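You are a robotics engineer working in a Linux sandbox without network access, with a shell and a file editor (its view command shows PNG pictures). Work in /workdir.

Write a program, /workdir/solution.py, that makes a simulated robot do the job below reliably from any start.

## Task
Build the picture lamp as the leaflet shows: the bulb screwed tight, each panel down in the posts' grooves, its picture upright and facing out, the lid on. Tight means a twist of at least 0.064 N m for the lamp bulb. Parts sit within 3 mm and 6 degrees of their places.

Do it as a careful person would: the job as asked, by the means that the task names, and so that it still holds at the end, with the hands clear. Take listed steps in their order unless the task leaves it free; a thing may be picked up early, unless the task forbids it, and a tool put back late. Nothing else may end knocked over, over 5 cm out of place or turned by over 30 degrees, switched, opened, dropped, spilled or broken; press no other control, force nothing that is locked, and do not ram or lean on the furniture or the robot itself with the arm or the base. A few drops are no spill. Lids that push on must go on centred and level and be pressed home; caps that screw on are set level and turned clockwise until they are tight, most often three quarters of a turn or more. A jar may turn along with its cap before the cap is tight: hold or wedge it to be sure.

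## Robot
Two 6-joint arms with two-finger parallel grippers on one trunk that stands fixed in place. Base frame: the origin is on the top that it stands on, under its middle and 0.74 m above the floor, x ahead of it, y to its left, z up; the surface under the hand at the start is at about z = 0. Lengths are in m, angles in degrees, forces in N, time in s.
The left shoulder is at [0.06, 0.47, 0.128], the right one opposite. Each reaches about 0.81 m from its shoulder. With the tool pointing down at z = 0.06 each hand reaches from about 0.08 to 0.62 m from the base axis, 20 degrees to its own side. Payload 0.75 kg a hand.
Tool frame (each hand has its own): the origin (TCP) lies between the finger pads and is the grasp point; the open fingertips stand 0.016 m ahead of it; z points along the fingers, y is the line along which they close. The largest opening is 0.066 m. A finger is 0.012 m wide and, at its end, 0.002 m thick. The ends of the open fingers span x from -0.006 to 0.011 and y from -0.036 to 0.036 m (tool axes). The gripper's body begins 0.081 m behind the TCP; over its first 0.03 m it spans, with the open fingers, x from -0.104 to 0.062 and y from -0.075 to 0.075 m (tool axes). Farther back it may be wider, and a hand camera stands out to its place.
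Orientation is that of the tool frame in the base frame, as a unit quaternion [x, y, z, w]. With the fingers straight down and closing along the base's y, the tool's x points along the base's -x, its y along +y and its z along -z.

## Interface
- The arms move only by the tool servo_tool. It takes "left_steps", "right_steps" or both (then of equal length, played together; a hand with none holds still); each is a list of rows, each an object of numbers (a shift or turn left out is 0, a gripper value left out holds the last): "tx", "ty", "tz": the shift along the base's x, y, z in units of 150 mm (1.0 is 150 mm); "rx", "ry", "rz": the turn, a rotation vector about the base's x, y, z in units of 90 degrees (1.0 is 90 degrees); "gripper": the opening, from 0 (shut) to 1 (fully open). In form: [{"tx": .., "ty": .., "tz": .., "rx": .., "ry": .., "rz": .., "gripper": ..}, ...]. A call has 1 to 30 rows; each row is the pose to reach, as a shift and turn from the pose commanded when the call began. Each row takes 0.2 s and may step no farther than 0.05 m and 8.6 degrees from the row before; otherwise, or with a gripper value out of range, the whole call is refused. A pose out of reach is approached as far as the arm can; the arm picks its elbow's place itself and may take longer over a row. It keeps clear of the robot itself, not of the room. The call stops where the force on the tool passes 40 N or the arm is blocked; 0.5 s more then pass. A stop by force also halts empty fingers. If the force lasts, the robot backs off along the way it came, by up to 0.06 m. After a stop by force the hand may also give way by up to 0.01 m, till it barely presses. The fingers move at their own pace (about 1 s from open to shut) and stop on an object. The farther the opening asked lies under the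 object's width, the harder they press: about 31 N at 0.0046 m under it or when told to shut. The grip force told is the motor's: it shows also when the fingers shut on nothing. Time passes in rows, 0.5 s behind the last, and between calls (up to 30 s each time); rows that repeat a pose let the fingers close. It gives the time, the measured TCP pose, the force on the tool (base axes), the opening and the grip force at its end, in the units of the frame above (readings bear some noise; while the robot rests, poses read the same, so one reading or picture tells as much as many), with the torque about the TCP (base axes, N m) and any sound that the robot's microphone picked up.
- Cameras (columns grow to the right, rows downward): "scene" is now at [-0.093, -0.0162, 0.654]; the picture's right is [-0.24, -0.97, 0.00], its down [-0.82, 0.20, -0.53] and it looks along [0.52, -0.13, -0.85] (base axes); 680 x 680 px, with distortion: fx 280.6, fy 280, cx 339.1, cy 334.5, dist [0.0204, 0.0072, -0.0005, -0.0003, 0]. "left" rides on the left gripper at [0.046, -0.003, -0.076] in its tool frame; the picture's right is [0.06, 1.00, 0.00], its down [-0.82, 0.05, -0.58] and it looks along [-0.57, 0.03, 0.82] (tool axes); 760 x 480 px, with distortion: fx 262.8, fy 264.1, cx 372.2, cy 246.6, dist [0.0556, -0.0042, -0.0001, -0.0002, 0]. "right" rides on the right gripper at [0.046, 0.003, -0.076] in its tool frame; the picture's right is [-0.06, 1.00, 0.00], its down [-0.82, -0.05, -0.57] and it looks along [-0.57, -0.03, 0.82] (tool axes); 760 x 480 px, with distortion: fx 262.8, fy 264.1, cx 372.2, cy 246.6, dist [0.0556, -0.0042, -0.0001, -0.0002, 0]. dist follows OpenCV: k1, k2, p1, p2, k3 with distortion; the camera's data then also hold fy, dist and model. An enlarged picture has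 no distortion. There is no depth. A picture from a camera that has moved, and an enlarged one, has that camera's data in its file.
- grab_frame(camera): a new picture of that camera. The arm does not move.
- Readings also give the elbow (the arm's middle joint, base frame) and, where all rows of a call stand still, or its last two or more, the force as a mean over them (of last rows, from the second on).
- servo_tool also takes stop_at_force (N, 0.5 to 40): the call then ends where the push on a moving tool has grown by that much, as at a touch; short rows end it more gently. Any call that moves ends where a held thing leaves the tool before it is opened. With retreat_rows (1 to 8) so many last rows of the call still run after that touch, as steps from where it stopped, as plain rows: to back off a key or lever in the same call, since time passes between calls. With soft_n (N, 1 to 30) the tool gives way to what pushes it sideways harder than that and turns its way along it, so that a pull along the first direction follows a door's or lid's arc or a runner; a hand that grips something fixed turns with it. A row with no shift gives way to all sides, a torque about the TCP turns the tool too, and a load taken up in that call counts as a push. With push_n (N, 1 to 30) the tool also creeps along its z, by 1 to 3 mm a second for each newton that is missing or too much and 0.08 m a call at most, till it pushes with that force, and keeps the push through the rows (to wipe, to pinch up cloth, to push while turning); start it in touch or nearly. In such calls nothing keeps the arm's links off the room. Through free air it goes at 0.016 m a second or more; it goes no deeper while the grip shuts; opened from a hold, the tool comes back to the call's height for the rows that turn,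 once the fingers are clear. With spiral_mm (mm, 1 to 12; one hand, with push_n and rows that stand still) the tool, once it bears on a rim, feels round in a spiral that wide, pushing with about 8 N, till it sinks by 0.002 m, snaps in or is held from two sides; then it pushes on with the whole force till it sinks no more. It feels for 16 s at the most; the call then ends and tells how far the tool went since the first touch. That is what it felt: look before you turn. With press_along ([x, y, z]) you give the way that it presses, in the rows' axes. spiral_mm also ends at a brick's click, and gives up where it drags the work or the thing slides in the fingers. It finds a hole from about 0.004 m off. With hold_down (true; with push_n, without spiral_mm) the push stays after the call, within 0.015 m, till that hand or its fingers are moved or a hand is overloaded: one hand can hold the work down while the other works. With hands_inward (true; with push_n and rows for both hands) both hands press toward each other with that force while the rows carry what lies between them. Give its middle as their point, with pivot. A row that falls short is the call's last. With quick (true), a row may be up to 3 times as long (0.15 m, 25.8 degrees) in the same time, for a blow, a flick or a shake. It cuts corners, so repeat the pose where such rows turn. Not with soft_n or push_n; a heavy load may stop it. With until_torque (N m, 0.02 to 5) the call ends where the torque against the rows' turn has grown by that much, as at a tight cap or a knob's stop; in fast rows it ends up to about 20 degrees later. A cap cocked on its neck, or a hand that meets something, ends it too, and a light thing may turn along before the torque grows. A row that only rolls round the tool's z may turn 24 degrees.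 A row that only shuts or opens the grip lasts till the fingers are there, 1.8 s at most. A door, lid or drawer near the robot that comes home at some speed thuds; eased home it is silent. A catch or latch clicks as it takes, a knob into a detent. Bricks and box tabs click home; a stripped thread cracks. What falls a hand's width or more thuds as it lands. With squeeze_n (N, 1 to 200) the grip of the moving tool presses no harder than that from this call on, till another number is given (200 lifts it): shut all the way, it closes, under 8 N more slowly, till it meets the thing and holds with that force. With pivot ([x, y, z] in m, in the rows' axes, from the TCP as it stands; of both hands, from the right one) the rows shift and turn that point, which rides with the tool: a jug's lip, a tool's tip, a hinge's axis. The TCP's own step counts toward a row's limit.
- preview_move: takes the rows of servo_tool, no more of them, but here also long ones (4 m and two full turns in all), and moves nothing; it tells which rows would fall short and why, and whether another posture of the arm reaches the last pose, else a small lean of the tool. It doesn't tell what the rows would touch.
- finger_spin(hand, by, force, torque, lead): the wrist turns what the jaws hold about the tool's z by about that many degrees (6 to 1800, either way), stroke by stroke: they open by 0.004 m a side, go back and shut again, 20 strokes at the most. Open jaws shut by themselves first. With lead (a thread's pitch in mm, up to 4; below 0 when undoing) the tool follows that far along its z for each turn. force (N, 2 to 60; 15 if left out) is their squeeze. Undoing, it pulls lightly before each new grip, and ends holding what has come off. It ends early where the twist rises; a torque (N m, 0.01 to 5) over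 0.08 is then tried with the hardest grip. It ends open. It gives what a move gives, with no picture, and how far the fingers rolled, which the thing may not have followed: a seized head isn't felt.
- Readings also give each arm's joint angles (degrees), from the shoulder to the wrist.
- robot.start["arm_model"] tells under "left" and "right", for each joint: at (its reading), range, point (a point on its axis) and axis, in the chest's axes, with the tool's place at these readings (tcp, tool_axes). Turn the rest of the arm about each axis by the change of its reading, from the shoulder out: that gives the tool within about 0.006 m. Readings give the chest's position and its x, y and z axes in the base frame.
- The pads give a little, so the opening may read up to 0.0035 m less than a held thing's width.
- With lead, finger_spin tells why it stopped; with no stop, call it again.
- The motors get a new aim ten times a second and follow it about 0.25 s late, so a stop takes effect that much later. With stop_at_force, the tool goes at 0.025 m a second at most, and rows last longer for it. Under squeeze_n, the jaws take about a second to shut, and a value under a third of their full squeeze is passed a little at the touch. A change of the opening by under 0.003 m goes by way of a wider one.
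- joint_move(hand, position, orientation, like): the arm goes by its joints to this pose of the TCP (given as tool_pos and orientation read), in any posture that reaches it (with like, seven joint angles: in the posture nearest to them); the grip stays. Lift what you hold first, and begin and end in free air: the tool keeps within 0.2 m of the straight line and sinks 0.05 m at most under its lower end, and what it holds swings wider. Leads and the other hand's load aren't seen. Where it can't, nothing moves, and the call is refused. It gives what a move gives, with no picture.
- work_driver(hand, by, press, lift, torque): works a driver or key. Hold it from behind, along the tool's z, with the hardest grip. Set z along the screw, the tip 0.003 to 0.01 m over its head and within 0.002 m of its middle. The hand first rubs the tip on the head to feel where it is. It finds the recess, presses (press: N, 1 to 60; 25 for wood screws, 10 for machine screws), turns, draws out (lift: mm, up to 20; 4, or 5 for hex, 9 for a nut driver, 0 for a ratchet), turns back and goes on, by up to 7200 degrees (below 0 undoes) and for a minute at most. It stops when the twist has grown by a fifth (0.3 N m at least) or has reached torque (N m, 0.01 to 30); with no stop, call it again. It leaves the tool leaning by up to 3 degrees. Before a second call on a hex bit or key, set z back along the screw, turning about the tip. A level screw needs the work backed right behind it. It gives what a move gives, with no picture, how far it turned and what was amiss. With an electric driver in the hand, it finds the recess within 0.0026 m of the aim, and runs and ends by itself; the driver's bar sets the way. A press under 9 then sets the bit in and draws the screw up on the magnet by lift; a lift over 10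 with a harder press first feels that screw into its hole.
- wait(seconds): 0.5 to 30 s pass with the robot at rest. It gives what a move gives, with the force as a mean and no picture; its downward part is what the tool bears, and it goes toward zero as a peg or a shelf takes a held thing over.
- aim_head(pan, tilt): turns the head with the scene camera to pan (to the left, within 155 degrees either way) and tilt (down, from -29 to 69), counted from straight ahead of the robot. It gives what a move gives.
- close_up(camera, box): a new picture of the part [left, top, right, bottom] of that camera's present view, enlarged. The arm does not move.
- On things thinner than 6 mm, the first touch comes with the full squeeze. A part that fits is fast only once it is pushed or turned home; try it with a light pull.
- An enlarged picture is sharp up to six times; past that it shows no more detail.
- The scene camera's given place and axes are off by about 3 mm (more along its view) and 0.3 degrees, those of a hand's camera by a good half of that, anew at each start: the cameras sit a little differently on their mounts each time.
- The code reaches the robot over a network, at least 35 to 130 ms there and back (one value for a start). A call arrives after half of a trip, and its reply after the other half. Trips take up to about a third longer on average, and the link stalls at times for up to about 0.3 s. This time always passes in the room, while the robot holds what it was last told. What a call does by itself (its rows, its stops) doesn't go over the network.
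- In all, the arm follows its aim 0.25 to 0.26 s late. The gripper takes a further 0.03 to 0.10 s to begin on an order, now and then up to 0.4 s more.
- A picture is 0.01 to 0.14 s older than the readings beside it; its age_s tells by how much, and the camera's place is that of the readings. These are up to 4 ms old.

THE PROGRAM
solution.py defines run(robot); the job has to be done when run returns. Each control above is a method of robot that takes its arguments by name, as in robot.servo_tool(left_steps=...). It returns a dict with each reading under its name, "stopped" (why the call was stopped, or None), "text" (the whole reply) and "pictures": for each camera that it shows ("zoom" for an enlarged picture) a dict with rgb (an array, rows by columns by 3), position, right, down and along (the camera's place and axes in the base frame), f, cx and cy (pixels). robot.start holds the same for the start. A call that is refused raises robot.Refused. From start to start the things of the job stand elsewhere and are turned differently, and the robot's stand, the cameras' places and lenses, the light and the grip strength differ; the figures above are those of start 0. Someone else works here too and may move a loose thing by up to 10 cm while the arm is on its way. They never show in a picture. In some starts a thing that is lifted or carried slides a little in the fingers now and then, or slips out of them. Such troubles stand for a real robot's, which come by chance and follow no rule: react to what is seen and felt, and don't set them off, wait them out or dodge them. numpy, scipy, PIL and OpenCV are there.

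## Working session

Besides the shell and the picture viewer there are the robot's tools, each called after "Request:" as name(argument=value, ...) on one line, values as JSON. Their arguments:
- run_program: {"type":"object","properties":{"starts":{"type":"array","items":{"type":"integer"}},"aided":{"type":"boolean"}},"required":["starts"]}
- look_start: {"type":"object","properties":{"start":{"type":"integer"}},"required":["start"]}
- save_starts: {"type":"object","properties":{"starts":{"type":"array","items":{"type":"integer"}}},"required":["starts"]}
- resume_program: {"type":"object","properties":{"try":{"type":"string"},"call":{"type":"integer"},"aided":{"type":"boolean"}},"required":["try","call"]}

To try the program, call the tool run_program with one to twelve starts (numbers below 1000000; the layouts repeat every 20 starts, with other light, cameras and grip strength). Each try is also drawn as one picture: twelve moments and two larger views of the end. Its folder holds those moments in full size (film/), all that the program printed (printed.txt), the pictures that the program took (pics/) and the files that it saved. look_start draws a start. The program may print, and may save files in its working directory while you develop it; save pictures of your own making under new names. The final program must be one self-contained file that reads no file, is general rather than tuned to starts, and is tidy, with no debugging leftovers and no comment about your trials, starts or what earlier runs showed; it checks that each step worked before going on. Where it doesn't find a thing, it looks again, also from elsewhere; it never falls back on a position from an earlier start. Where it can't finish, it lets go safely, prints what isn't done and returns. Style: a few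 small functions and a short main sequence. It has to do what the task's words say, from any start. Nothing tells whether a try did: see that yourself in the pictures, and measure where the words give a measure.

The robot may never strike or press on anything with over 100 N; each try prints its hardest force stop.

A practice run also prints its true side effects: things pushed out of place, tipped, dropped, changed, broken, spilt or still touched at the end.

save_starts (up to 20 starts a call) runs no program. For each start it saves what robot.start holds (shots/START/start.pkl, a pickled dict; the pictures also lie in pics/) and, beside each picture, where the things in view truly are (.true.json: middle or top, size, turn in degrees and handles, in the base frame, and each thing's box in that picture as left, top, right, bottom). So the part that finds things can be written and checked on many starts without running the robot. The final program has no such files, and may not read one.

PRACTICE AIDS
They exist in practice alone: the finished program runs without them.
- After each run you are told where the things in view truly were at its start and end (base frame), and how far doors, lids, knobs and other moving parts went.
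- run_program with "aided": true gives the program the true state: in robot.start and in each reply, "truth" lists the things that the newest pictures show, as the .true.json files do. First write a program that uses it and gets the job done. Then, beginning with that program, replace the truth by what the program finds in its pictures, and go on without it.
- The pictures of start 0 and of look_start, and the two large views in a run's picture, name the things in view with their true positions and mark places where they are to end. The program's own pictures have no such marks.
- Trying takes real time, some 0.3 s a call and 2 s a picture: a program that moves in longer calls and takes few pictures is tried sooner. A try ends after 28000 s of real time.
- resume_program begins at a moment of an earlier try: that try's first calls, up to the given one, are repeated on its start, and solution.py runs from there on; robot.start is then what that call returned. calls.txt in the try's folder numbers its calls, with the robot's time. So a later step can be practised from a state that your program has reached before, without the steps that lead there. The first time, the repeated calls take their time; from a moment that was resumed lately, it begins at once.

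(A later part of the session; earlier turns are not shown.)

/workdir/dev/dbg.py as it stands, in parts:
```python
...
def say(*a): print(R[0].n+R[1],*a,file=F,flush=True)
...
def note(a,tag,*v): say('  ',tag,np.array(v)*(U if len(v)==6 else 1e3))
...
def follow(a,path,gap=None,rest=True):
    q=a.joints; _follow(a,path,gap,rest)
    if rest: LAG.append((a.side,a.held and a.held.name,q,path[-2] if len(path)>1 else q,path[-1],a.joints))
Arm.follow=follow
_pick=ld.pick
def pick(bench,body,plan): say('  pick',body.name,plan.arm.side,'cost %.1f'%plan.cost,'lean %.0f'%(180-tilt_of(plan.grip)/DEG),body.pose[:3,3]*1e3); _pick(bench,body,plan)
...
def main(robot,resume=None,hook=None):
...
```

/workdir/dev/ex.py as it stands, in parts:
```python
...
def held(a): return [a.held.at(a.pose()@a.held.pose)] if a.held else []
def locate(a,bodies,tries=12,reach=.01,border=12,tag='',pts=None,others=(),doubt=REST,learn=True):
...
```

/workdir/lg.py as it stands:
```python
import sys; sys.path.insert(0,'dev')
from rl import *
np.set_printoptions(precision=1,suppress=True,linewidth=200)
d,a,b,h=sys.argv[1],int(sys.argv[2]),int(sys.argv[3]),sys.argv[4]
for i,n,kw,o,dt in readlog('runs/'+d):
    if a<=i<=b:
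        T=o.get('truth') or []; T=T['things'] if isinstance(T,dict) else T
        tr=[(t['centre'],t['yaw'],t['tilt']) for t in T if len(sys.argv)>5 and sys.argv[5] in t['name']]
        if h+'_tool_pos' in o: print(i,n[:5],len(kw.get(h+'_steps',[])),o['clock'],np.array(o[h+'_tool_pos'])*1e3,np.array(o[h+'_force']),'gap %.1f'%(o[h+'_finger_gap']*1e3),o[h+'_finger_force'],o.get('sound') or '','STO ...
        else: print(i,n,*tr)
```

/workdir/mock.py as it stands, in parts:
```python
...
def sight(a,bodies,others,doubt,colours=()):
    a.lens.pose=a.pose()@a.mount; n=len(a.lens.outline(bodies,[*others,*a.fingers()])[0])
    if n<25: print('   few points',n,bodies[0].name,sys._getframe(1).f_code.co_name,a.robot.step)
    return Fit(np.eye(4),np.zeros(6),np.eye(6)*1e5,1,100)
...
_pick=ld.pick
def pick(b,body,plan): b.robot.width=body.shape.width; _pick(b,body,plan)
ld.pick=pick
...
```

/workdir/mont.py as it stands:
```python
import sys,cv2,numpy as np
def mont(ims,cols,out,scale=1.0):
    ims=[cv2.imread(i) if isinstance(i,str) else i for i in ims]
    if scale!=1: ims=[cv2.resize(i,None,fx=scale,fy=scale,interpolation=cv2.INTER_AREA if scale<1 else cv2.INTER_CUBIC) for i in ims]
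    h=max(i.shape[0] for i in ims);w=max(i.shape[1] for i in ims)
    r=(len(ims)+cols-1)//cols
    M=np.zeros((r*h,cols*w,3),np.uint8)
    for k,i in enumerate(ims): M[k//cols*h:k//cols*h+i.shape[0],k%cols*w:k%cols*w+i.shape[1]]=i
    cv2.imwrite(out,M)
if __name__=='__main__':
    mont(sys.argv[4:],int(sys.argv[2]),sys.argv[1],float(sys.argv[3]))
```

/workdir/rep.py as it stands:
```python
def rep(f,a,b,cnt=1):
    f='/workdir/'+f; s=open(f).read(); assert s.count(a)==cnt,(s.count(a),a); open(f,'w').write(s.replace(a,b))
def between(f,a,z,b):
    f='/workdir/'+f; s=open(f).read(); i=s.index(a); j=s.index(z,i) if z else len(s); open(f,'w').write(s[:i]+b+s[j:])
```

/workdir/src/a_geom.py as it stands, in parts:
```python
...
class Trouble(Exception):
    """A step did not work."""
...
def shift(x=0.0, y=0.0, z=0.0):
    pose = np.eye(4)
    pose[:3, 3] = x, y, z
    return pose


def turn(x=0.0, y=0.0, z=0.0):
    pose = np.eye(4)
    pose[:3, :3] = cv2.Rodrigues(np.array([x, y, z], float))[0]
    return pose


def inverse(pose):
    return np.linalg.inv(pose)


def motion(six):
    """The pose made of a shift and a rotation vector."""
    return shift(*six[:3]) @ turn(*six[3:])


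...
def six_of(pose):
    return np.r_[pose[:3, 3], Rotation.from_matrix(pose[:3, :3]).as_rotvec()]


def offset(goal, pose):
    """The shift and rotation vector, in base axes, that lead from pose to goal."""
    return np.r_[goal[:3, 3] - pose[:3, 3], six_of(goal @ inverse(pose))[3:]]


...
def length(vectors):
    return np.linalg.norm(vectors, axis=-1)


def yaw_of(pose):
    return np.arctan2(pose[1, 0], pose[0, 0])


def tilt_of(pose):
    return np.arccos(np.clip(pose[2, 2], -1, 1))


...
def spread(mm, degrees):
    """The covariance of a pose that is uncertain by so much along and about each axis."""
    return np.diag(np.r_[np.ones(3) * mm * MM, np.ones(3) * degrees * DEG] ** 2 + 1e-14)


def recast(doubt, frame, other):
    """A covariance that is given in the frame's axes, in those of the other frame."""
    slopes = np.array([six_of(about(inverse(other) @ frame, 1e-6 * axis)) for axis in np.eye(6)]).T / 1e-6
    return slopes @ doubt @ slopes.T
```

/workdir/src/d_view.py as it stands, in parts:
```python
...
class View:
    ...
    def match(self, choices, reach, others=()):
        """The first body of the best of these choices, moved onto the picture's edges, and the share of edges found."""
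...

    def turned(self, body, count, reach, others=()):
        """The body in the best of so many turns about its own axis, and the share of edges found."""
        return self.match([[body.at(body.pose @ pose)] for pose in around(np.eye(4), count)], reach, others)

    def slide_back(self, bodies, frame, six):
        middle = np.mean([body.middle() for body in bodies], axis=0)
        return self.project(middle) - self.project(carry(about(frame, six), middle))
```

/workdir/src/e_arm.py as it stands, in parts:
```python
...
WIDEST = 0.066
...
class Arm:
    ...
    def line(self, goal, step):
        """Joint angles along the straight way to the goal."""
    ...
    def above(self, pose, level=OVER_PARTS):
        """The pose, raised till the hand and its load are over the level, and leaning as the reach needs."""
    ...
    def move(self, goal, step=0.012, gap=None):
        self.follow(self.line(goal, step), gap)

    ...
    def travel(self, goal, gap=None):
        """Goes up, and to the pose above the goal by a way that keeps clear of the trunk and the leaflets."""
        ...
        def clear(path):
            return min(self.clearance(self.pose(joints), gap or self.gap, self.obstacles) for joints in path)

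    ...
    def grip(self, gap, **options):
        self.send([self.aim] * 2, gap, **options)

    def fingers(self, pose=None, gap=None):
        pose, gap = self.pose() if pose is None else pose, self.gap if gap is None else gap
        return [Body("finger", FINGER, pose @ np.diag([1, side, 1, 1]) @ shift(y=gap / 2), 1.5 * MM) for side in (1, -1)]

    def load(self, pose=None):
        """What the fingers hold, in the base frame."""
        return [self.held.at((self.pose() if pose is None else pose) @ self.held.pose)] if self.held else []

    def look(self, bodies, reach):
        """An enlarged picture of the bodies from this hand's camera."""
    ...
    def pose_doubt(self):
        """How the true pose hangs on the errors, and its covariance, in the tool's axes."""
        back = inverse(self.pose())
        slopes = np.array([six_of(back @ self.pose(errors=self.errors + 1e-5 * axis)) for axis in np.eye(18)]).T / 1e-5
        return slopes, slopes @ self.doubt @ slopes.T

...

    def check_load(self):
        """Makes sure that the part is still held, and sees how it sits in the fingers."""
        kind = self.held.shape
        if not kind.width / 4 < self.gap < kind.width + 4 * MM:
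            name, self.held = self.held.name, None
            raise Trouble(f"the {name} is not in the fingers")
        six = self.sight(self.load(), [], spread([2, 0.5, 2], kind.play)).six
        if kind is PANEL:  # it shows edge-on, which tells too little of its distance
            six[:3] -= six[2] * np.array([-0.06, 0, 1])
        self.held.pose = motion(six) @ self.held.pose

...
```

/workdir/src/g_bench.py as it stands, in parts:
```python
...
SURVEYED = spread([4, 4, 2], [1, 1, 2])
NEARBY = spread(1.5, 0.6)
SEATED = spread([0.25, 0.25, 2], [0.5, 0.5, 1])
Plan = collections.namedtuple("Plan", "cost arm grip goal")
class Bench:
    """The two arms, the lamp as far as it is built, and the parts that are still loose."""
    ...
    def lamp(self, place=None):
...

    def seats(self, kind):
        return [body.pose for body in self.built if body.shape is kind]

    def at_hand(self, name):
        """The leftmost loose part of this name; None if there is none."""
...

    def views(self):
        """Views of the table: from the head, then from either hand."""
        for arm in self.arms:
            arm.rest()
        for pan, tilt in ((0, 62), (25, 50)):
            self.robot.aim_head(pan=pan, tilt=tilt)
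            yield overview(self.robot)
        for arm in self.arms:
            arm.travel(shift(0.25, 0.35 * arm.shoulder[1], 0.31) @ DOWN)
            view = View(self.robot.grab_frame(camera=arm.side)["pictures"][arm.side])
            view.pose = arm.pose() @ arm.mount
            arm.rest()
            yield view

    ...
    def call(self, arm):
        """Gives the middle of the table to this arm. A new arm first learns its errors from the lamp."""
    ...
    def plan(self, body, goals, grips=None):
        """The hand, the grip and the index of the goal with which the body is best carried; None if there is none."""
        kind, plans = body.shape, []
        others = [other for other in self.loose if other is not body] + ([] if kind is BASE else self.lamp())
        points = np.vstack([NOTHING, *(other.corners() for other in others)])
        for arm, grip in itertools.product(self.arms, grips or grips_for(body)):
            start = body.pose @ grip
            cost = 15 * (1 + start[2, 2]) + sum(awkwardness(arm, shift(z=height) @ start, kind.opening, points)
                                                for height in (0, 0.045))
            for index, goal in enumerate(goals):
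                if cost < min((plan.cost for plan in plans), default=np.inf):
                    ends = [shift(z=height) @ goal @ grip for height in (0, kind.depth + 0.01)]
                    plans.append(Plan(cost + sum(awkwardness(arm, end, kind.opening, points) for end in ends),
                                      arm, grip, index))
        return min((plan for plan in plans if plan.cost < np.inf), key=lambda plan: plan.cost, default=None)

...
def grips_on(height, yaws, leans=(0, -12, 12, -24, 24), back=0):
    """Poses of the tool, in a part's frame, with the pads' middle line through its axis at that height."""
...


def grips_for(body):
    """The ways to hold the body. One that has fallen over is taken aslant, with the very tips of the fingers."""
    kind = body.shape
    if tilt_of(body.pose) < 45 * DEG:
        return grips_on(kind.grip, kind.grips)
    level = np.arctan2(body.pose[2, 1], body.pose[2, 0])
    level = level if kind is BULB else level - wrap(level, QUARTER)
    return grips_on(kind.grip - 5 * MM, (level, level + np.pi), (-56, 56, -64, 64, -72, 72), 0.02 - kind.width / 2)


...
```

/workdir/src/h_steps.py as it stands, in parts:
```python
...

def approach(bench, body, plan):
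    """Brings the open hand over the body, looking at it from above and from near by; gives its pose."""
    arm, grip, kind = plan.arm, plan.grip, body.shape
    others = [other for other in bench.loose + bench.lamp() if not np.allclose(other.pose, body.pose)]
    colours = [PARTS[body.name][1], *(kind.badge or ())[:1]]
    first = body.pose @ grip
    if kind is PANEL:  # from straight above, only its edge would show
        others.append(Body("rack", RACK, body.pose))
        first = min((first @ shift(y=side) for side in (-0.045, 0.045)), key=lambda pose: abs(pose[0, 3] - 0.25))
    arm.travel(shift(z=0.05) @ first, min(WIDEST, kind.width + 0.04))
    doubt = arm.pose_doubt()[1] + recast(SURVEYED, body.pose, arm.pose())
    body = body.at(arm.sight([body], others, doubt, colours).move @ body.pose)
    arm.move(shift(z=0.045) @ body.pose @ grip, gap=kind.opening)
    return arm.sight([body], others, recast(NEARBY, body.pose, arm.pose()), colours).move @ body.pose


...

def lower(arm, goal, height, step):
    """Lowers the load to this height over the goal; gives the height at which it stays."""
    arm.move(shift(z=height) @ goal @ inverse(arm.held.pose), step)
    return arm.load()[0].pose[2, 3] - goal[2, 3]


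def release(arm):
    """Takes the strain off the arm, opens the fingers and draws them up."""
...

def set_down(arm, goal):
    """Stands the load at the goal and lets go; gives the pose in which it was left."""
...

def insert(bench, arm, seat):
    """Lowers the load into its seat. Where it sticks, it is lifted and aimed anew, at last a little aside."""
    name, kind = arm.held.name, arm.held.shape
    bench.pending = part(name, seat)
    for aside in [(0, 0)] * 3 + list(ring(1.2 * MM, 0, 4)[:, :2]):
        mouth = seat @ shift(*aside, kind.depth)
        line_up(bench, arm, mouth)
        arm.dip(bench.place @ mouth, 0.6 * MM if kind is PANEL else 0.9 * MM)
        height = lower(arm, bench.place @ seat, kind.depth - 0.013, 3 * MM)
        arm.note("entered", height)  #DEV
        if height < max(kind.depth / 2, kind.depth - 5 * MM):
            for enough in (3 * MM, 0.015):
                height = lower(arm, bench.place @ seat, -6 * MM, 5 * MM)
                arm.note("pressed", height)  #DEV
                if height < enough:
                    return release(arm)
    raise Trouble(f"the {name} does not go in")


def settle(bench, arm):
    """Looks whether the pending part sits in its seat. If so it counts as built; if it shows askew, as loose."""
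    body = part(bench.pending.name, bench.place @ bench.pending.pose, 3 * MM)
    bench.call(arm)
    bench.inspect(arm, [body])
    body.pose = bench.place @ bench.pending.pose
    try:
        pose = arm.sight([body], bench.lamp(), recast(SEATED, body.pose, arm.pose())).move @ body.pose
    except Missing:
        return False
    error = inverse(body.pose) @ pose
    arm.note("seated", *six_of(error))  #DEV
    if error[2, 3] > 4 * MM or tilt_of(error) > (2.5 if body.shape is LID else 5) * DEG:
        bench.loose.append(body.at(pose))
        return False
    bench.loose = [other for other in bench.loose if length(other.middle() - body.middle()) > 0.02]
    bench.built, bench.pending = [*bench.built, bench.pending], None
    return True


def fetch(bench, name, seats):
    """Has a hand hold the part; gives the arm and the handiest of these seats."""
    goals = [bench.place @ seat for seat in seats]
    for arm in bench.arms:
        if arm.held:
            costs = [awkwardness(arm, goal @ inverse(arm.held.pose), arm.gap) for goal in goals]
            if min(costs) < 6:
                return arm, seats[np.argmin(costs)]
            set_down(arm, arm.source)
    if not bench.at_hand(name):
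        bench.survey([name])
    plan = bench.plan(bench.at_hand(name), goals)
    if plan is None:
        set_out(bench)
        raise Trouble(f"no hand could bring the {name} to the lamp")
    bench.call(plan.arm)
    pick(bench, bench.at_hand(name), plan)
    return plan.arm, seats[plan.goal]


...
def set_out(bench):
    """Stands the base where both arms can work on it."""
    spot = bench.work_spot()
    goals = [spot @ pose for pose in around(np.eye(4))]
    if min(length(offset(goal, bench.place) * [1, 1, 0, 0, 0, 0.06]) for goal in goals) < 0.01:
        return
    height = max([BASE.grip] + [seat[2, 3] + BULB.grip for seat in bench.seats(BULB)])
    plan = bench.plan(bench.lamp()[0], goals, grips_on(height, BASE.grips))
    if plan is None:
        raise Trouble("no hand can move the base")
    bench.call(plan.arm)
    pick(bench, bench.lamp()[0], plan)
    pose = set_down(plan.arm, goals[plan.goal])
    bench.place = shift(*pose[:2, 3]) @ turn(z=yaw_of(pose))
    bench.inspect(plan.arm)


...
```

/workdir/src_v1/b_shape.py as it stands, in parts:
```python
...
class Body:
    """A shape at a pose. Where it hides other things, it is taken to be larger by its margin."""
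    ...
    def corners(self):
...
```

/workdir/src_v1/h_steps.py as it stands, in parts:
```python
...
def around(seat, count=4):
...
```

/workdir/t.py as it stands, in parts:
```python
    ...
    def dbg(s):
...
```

```bash
cd /workdir && python - <<'E'
from rep import *
f='src/h_steps.py'
between(f,'def approach(','def lower(','''def locate(bench, arm, body, doubt):
    """Sees where the body is, by its own colours, before it is picked up."""
    others = [other for other in bench.loose + bench.lamp() if other is not body and not other.shape is body.shape is BASE]
    if body.shape is PANEL:
        others.append(Body("rack", RACK, body.pose))
    colours = [PARTS[body.name][1], *(body.shape.badge or ())[:1]]
    body.pose = arm.sight([body], others, doubt, colours).move @ body.pose


def approach(bench, arm, body, grip):
    """Brings the open hand high over the body and looks at it."""
    pose = body.pose @ grip
    if body.shape is PANEL:  # from straight above, only its edge would show
        pose = min((pose @ shift(y=side) for side in (-0.045, 0.045)), key=lambda aside: abs(aside[0, 3] - 0.25))
    arm.travel(shift(z=0.05) @ pose, min(WIDEST, body.shape.width + 0.04))
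    if body.shape is POST:
        body.pose = arm.grooves(body, 36, 0.015, bench.lamp())
    locate(bench, arm, body, arm.pose_doubt()[1] + recast(SURVEYED, body.pose, arm.pose()))


def pick(bench, arm, body, grip):
    """Looks at the body from near by, grips it and lifts it clear."""
    kind = body.shape
    arm.move(shift(z=0.045) @ body.pose @ grip, gap=kind.opening)
    locate(bench, arm, body, recast(NEARBY, body.pose, arm.pose()))
    for _ in range(3):
        arm.move(body.pose @ grip, 7 * MM)
        if length(offset(body.pose @ grip, arm.pose())[:3] * [1, 1, 0.5]) < 1.5 * MM:
            break
    arm.grip(0)
    if not max(kind.width / 4, kind.width - 4 * MM) < arm.gap < kind.width + 2 * MM:
        raise Trouble(f"the fingers did not get the {body.name}")
    miss = six_of(inverse(arm.pose()) @ body.pose @ grip)
    arm.held, arm.source = body.at(motion(miss * [1, 0, 1, 0, 1, 0]) @ inverse(grip)), body.pose
    bench.loose = [other for other in bench.loose if other is not body]
    arm.follow(arm.line(shift(z=0.035) @ arm.pose(), 8 * MM), rest=False)


def take(bench, body, goals, grips=None):
    """Takes the body up with the hand and grip that suit one of the goals; gives that plan."""
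    bench.doubted.append(body)
    for _ in range(2):
        plan, expected = bench.plan(body, goals, grips), body.pose
        if plan is None:
            raise Trouble(f"no hand can bring the {body.name} to its place")
        bench.call(plan.arm)
        approach(bench, plan.arm, body, plan.grip)
        if length(offset(body.pose, expected)[3:]) < 15 * DEG:
            break
    pick(bench, plan.arm, body, plan.grip)
    bench.doubted.pop()
    return plan


''')
rep(f,'''def insert(bench''','''def has_swung(bench, arm):
    """Sees whether the load has swung in the fingers, as a panel does that catches with one corner."""
    six = arm.sight(arm.load(), bench.lamp(), spread([1, 0.3, 1], [0.2, 8, 0.3])).six
    arm.note("swung", *six)  #DEV
    if abs(six[4]) < 6 * DEG:
        return False
    arm.held.pose = motion(six) @ arm.held.pose
    return True


def insert(bench''')
rep(f,'''        if height < max(kind.depth / 2, kind.depth - 5 * MM):
            for enough in (3 * MM, 0.015):
                height = lower(arm, bench.place @ seat, -6 * MM, 5 * MM)
                arm.note("pressed", height)  #DEV
                if height < enough:
                    return release(arm)
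''','''        if height > max(kind.depth / 2, kind.depth - 5 * MM) or kind is PANEL and has_swung(bench, arm):
            continue
        for enough in (3 * MM, 0.015):
            height = lower(arm, bench.place @ seat, -6 * MM, 5 * MM)
            arm.note("pressed", height)  #DEV
            if height < enough:
                return release(arm)
''')
rep(f,'''    try:
        pose = arm.sight([body], bench.lamp(), recast(SEATED, body.pose, arm.pose())).move @ body.pose
''','''    pose = arm.grooves(body, 4, 2 * MM, bench.lamp()) if body.shape is POST else body.pose
    try:
        pose = arm.sight([body.at(pose)], bench.lamp(), recast(SEATED, pose, arm.pose())).move @ pose
''')
rep(f,'''    if error[2, 3] > 4 * MM or tilt_of(error) > (2.5 if body.shape is LID else 5) * DEG:''','''    if error[2, 3] > 4 * MM or tilt_of(error) > (2.5 if body.shape is LID else 5) * DEG or error[0, 0] < 0.9:''')
between(f,'''    plan = bench.plan(bench.at_hand(name), goals)
    if plan is None:''','    return plan.arm, seats[plan.goal]','''    if not bench.plan(bench.at_hand(name), goals):
        set_out(bench)
    plan = take(bench, bench.at_hand(name), [bench.place @ seat for seat in seats])
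''')
between(f,'    plan = bench.plan(bench.lamp()[0], goals','    pose = set_down(plan.arm','''    plan = take(bench, bench.lamp()[0], goals, grips_on(height, BASE.grips))
''')
rep(f,'''    others = [other for other in bench.loose + bench.lamp() if other is not body and not other.shape is body.shape is BASE]
    if body.shape is PANEL:
        others.append(Body("rack", RACK, body.pose))
''','''    others = bench.beside(body) + ([Body("rack", RACK, body.pose)] if body.shape is PANEL else [])
''')
f='src/g_bench.py'
rep(f,'''        others = [other for other in self.loose if other is not body] + ([] if kind is BASE else self.lamp())
        points = np.vstack([NOTHING, *(other.corners() for other in others)])
''','''        points = np.vstack([NOTHING, *(other.corners() for other in self.beside(body))])
''')
rep(f,'''    def views(self):''','''    def beside(self, body):
        """All parts but this one."""
        return [other for other in self.loose + self.lamp()[body.shape is BASE:] if other is not body]

    def views(self):''')
rep(f,'(-56, 56, -64, 64, -72, 72)','(50, 56, 62, 68)')
rep('src/e_arm.py','''    def check_load(self):''','''    def grooves(self, post, count, reach, others):
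        """The post's pose, turned about its axis till its grooves lie as a new picture shows them."""
        turns = [[post.at(post.pose @ pose)] for pose in around(np.eye(4), count)]
        seen, found = self.look([post], reach).match(turns, reach, [*others, *self.fingers()])
        self.note("grooves", found / 1e3, yaw_of(inverse(post.pose) @ seen.pose) / DEG / 1e3)  #DEV
        return post.pose @ turn(z=yaw_of(inverse(post.pose) @ seen.pose) if found > 0.45 else 0)

    def check_load(self):''')
between('src/d_view.py','    def turned(','    def slide_back','')
between('dev/dbg.py','_pick=ld.pick','KINDS=','''_plan=Bench.plan
def plan(b,body,*a):
    p=_plan(b,body,*a)
    if p and sys._getframe(1).f_code.co_name=='take': say('  pick',body.name,p.arm.side,'cost %.1f'%p.cost,'lean %.0f'%(180-tilt_of(p.grip)/DEG),body.pose[:3,3]*1e3)
    return p
Bench.plan=plan
''')
rep('mock.py','def pick(b,body,plan): b.robot.width=body.shape.width; _pick(b,body,plan)','Arm.grooves=lambda a,p,*x:p.pose\ndef pick(b,a,body,g): b.robot.width=body.shape.width; _pick(b,a,body,g)')
rep('sm.py',"'entered','pressed')","'entered','pressed','swung','grooves')")
E
(OMP_NUM_THREADS=1 python mock.py 025_start32 & OMP_NUM_THREADS=1 python t.py 025_start32 022_start32 025_start63 022_start43; wait); grep -B3 -A1 'seated.* 3.5' runs/025_start25/dev.txt
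```

```text
32 10 [128.   4.] 15 base r0.0/0 bu:r0.0/0 po:r0.0/0 po:r2.2/24 po:r0.0/0 po:r0.3/12 wh:r3.2/24 ye:l0.2/0 bl:l2.0/12 gr:l0.2/0 li:r0.0/0 11s 1s
32 calls 292 rows 2215 clear 0.01 the white panel 18s
43 10 [164.  -8.] 60 base l0.0/0 bu:r0.0/0 po:r0.0/0 po:r0.0/0 po:r1.1/12 po:r0.0/0 wh:l0.2/0 ye:l0.2/0 bl:l0.4/0 gr:l0.2/0 li:r0.0/0 12s 1s
32 10 [128.   4.] 15 base r0.0/0 bu:r0.0/0 po:r0.0/0 po:r2.4/24 po:r0.0/0 po:r0.3/12 wh:r3.2/24 ye:l0.2/0 bl:l2.0/12 gr:l0.2/0 li:r0.0/0 11s 1s
63 10 [156. -12.] 60 base l0.0/0 bu:r0.0/0 po:r0.0/0 po:r0.0/0 po:r1.3/12 po:r0.0/0 wh:l0.5/0 ye:l0.3/0 bl:l0.2/0 gr:l0.5/12 li:r0.0/0 11s 1s
285    pressed [8.5]
291   f066 l sight_lamp base 6 found 0.71 1197 [ 2.4  1.   0.1 -0.1 -0.2 -0.2] gap 65.9
292   f067 l settle white panel 1 found 0.85 158 [ 0.2  0.   3.5  0.3 -0.3  0.2] gap 65.9
292    seated [ 0.2 -0.   3.5  0.2 -0.4  0.2]
292 STEP 9 the yellow panel real 583
```

```bash
cd /workdir; ls runs | tail -3; grep -c has_swung src/h_steps.py; python lg.py 025_start25 266 292 left 'white' | cut -c1-150; python mont.py v/m.jpg 3 0.7 runs/025_start25/f06{2,6,7}.jpg; cat solution.py; grep -n '^26[345]\|^3[89]\|^40' runs/025_start38/calls.txt | cut -c1-100 | head -12
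```

```text
025_start50
025_start59
025_start63
2
266 close_up ([0.371, 0.06, 0.044], -90.0, 2)
267 servo 10 474.4 [375.3  64.1  75.3] [ 1.4 -1.2 -2.1] gap 21.1 0.0   ([0.371, 0.06, 0.044], -90.0, 2)
268 servo 2 475.6 [373.1  63.3  75.3] [ 1.7 -4.5  0.1] gap 1.8 33.1   ([0.37, 0.059, 0.044], -90.0, 0)
269 servo 5 477.2 [372.8  62.7 110.2] [-0.7  0.7 -6.8] gap 1.7 33.6   ([0.371, 0.058, 0.079], -90.0, 1)
270 servo 6 479.2 [372.7  61.8 211.1] [-12.   16.4  -8.7] gap 1.7 33.1   ([0.371, 0.058, 0.18], -91.0, 2)
271 servo 30 485.8 [205.    6.1 211.2] [-1.6  5.8 -5.3] gap 1.7 32.4   ([0.199, 0.006, 0.172], 102.0, 1)
272 close_up ([0.199, 0.007, 0.172], 102.0, 1)
273 close_up ([0.199, 0.007, 0.172], 102.0, 1)
274 servo 5 489.3 [204.    6.9 194.5] [ 1.8 -7.4  2.8] gap 1.7 33.0   ([0.198, 0.006, 0.156], 102.0, 1)
275 close_up ([0.198, 0.006, 0.156], 102.0, 1)
276 close_up ([0.198, 0.006, 0.156], 102.0, 1)
277 servo 4 492.6 [204.    8.6 195.1] [ 0.4  1.9 -1.8] gap 1.7 33.0   ([0.198, 0.008, 0.156], 102.0, 1)
278 servo 4 494.0 [204.    8.3 195.5] [-0.8  2.8 -2.8] gap 1.7 33.0   ([0.198, 0.007, 0.157], 102.0, 1)
279 servo 4 495.4 [203.9   8.3 195.9] [-1.7  4.7 -4. ] gap 1.7 32.9   ([0.198, 0.007, 0.157], 102.0, 1)
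280 servo 4 496.8 [204.2   7.4 196.2] [ 0.4 -3.   1.5] gap 1.7 33.4   ([0.199, 0.006, 0.157], 102.0, 1)
281 servo 4 498.2 [203.    7.8 196.3] [-1.9  8.2 -5.8] gap 1.7 32.6   ([0.197, 0.007, 0.157], 102.0, 1)
282 servo 7 500.2 [204.    5.6 177.2] [-0.4  3.2 -3.1] gap 1.7 33.4   ([0.198, 0.006, 0.138], 102.0, 2)
283 servo 6 502.2 [204.3   5.4 168.7] [ 1.3 -3.  -0.8] gap 1.7 33.8   ([0.198, 0.005, 0.13], 102.0, 1)
284 servo 19 506.6 [203.9   6.6 106.2] [-4.8 13.5  5.8] gap 1.7 33.2   ([0.198, 0.006, 0.067], 102.0, 0)
285 servo 6 508.3 [204.1   6.6 106.1] [-4.5 13.7  4.7] gap 1.7 32.9   ([0.199, 0.006, 0.067], 102.0, 1)
286 servo 4 509.7 [204.    6.9 106.3] [-1.8  7.2 -4. ] gap 1.7 32.9   ([0.198, 0.006, 0.067], 102.0, 0)
287 servo 2 510.9 [204.    6.7 106.6] [-1.  -0.1 -0.1] gap 20.6 0.0   ([0.198, 0.006, 0.067], 102.0, 0)
288 servo 5 512.5 [204.6   6.5 141.8] [-0.6 -0.1 -5.1] gap 20.6 0.0   ([0.198, 0.006, 0.067], 102.0, 0)
289 servo 1 513.3 [204.9   6.  156.8] [ 0.2  1.7 -6.5] gap 20.6 0.1   ([0.198, 0.006, 0.067], 102.0, 0)
290 servo 9 515.7 [150.5  77.5 178.8] [ 0.  -5.9  1.4] gap 65.9 0.1   ([0.198, 0.006, 0.067], 102.0, 0)
291 close_up ([0.198, 0.006, 0.067], 102.0, 0)
292 close_up ([0.198, 0.006, 0.067], 102.0, 0)
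import sys; sys.path.insert(0,'/workdir/dev')
from dbg import *
def run(robot): main(robot)
38:38 71.3 s servo_tool
39:39 76.9 s servo_tool
40:40 76.9 s close_up
263:263 479.1 s close_up
264:264 480.6 s close_up
265:265 482.2 s servo_tool
380:380 649.0 s servo_tool
381:381 652.9 s servo_tool
382:382 654.0 s aim_head
383:383 654.0 s grab_frame
384:384 654.1 s close_up
385:385 654.2 s close_up
```

View /workdir/v/m.jpg

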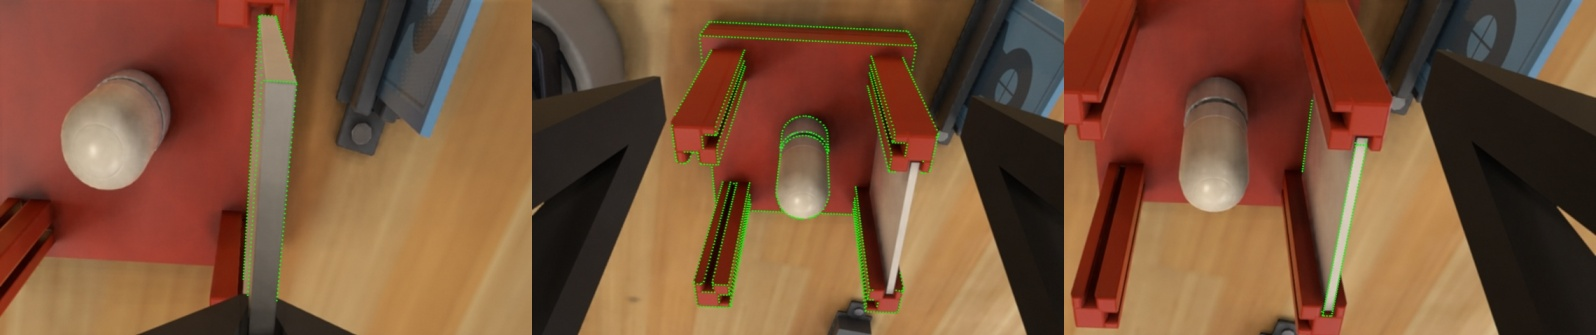

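```bash
cd /workdir && python - <<'E'
from rep import *
rep('src/g_bench.py','SEATED = spread([0.25, 0.25, 2]','SEATED = spread([0.25, 0.25, 0.9]')
E
cat > dev/fault.py <<'E'
# practice only: one fault per layout, to exercise the recovery code
from dbg import *
import dbg
def layout(robot):
    T=robot.start['truth']; T=T['things'] if isinstance(T,dict) else T
    def key(T): return np.r_[[t for t in T if t['name']=='lamp base'][0]['centre'],[t for t in T if t['name']=='lamp lid'][0]['centre']]
    def dist(n):
        try: return length(key(T)-key([t for f in glob.glob('/workdir/shots/%d/pics/*.true.json'%n) for t in json.load(open(f))['things']]))
        except IndexError: return 9
    return min(range(20),key=dist)
def once(owner,name,new):
    old=getattr(owner,name)
    def f(*a,**k): setattr(owner,name,old); say('FAULT',name); return new(old,*a,**k)
    setattr(owner,name,f)
def drop(height,toward=0):
    def new(old,bench,arm,*a):
        old(bench,arm,*a); p=shift(z=height)@arm.pose()
        if toward: arm.move(arm.above(p)); p=shift(*(bench.place-p)[:2,3]*toward)@arm.above(p)
        arm.move(p); arm.grip(arm.gap+.01); arm.grip(0)
    return lambda b:once(ld,'pick',new)
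def turned(b): once(Arm,'grooves',lambda old,*a:old(*a)@turn(z=QUARTER))
def aside(x,y): return lambda b:once(Arm,'dip',lambda old,a,g,s:old(a,g@shift(x*MM,y*MM),s))
def lost(b):
    def new(old,bench,*a): old(bench,*a); bench.place=shift(.05,-.04)@bench.place@turn(z=70*DEG)
    once(ld,'pick',new)
def go(robot,table):
    step,fault,more=table[layout(robot)]
    def hook(b,i):
        if i==step: fault(b)
        return i>step+more
    main(robot,hook=hook)
E
cat > solution.py <<'E'
import sys; sys.path.insert(0,'/workdir/dev')
from fault import *
def run(robot): go(robot,{1:(4,turned,0),2:(8,aside(0,4),0),4:(2,drop(.03),1),8:(4,drop(.03),0),9:(5,drop(.03,.5),0),11:(8,drop(.02),0),13:(12,drop(.03,.4),0),14:(12,aside(6,3),0),17:(9,lost,0),10:(2,drop(.03,.5),1),12:(4,aside(3,3),0),15:(2,aside(5,0),1)})
E
```

```text
(no output)
```

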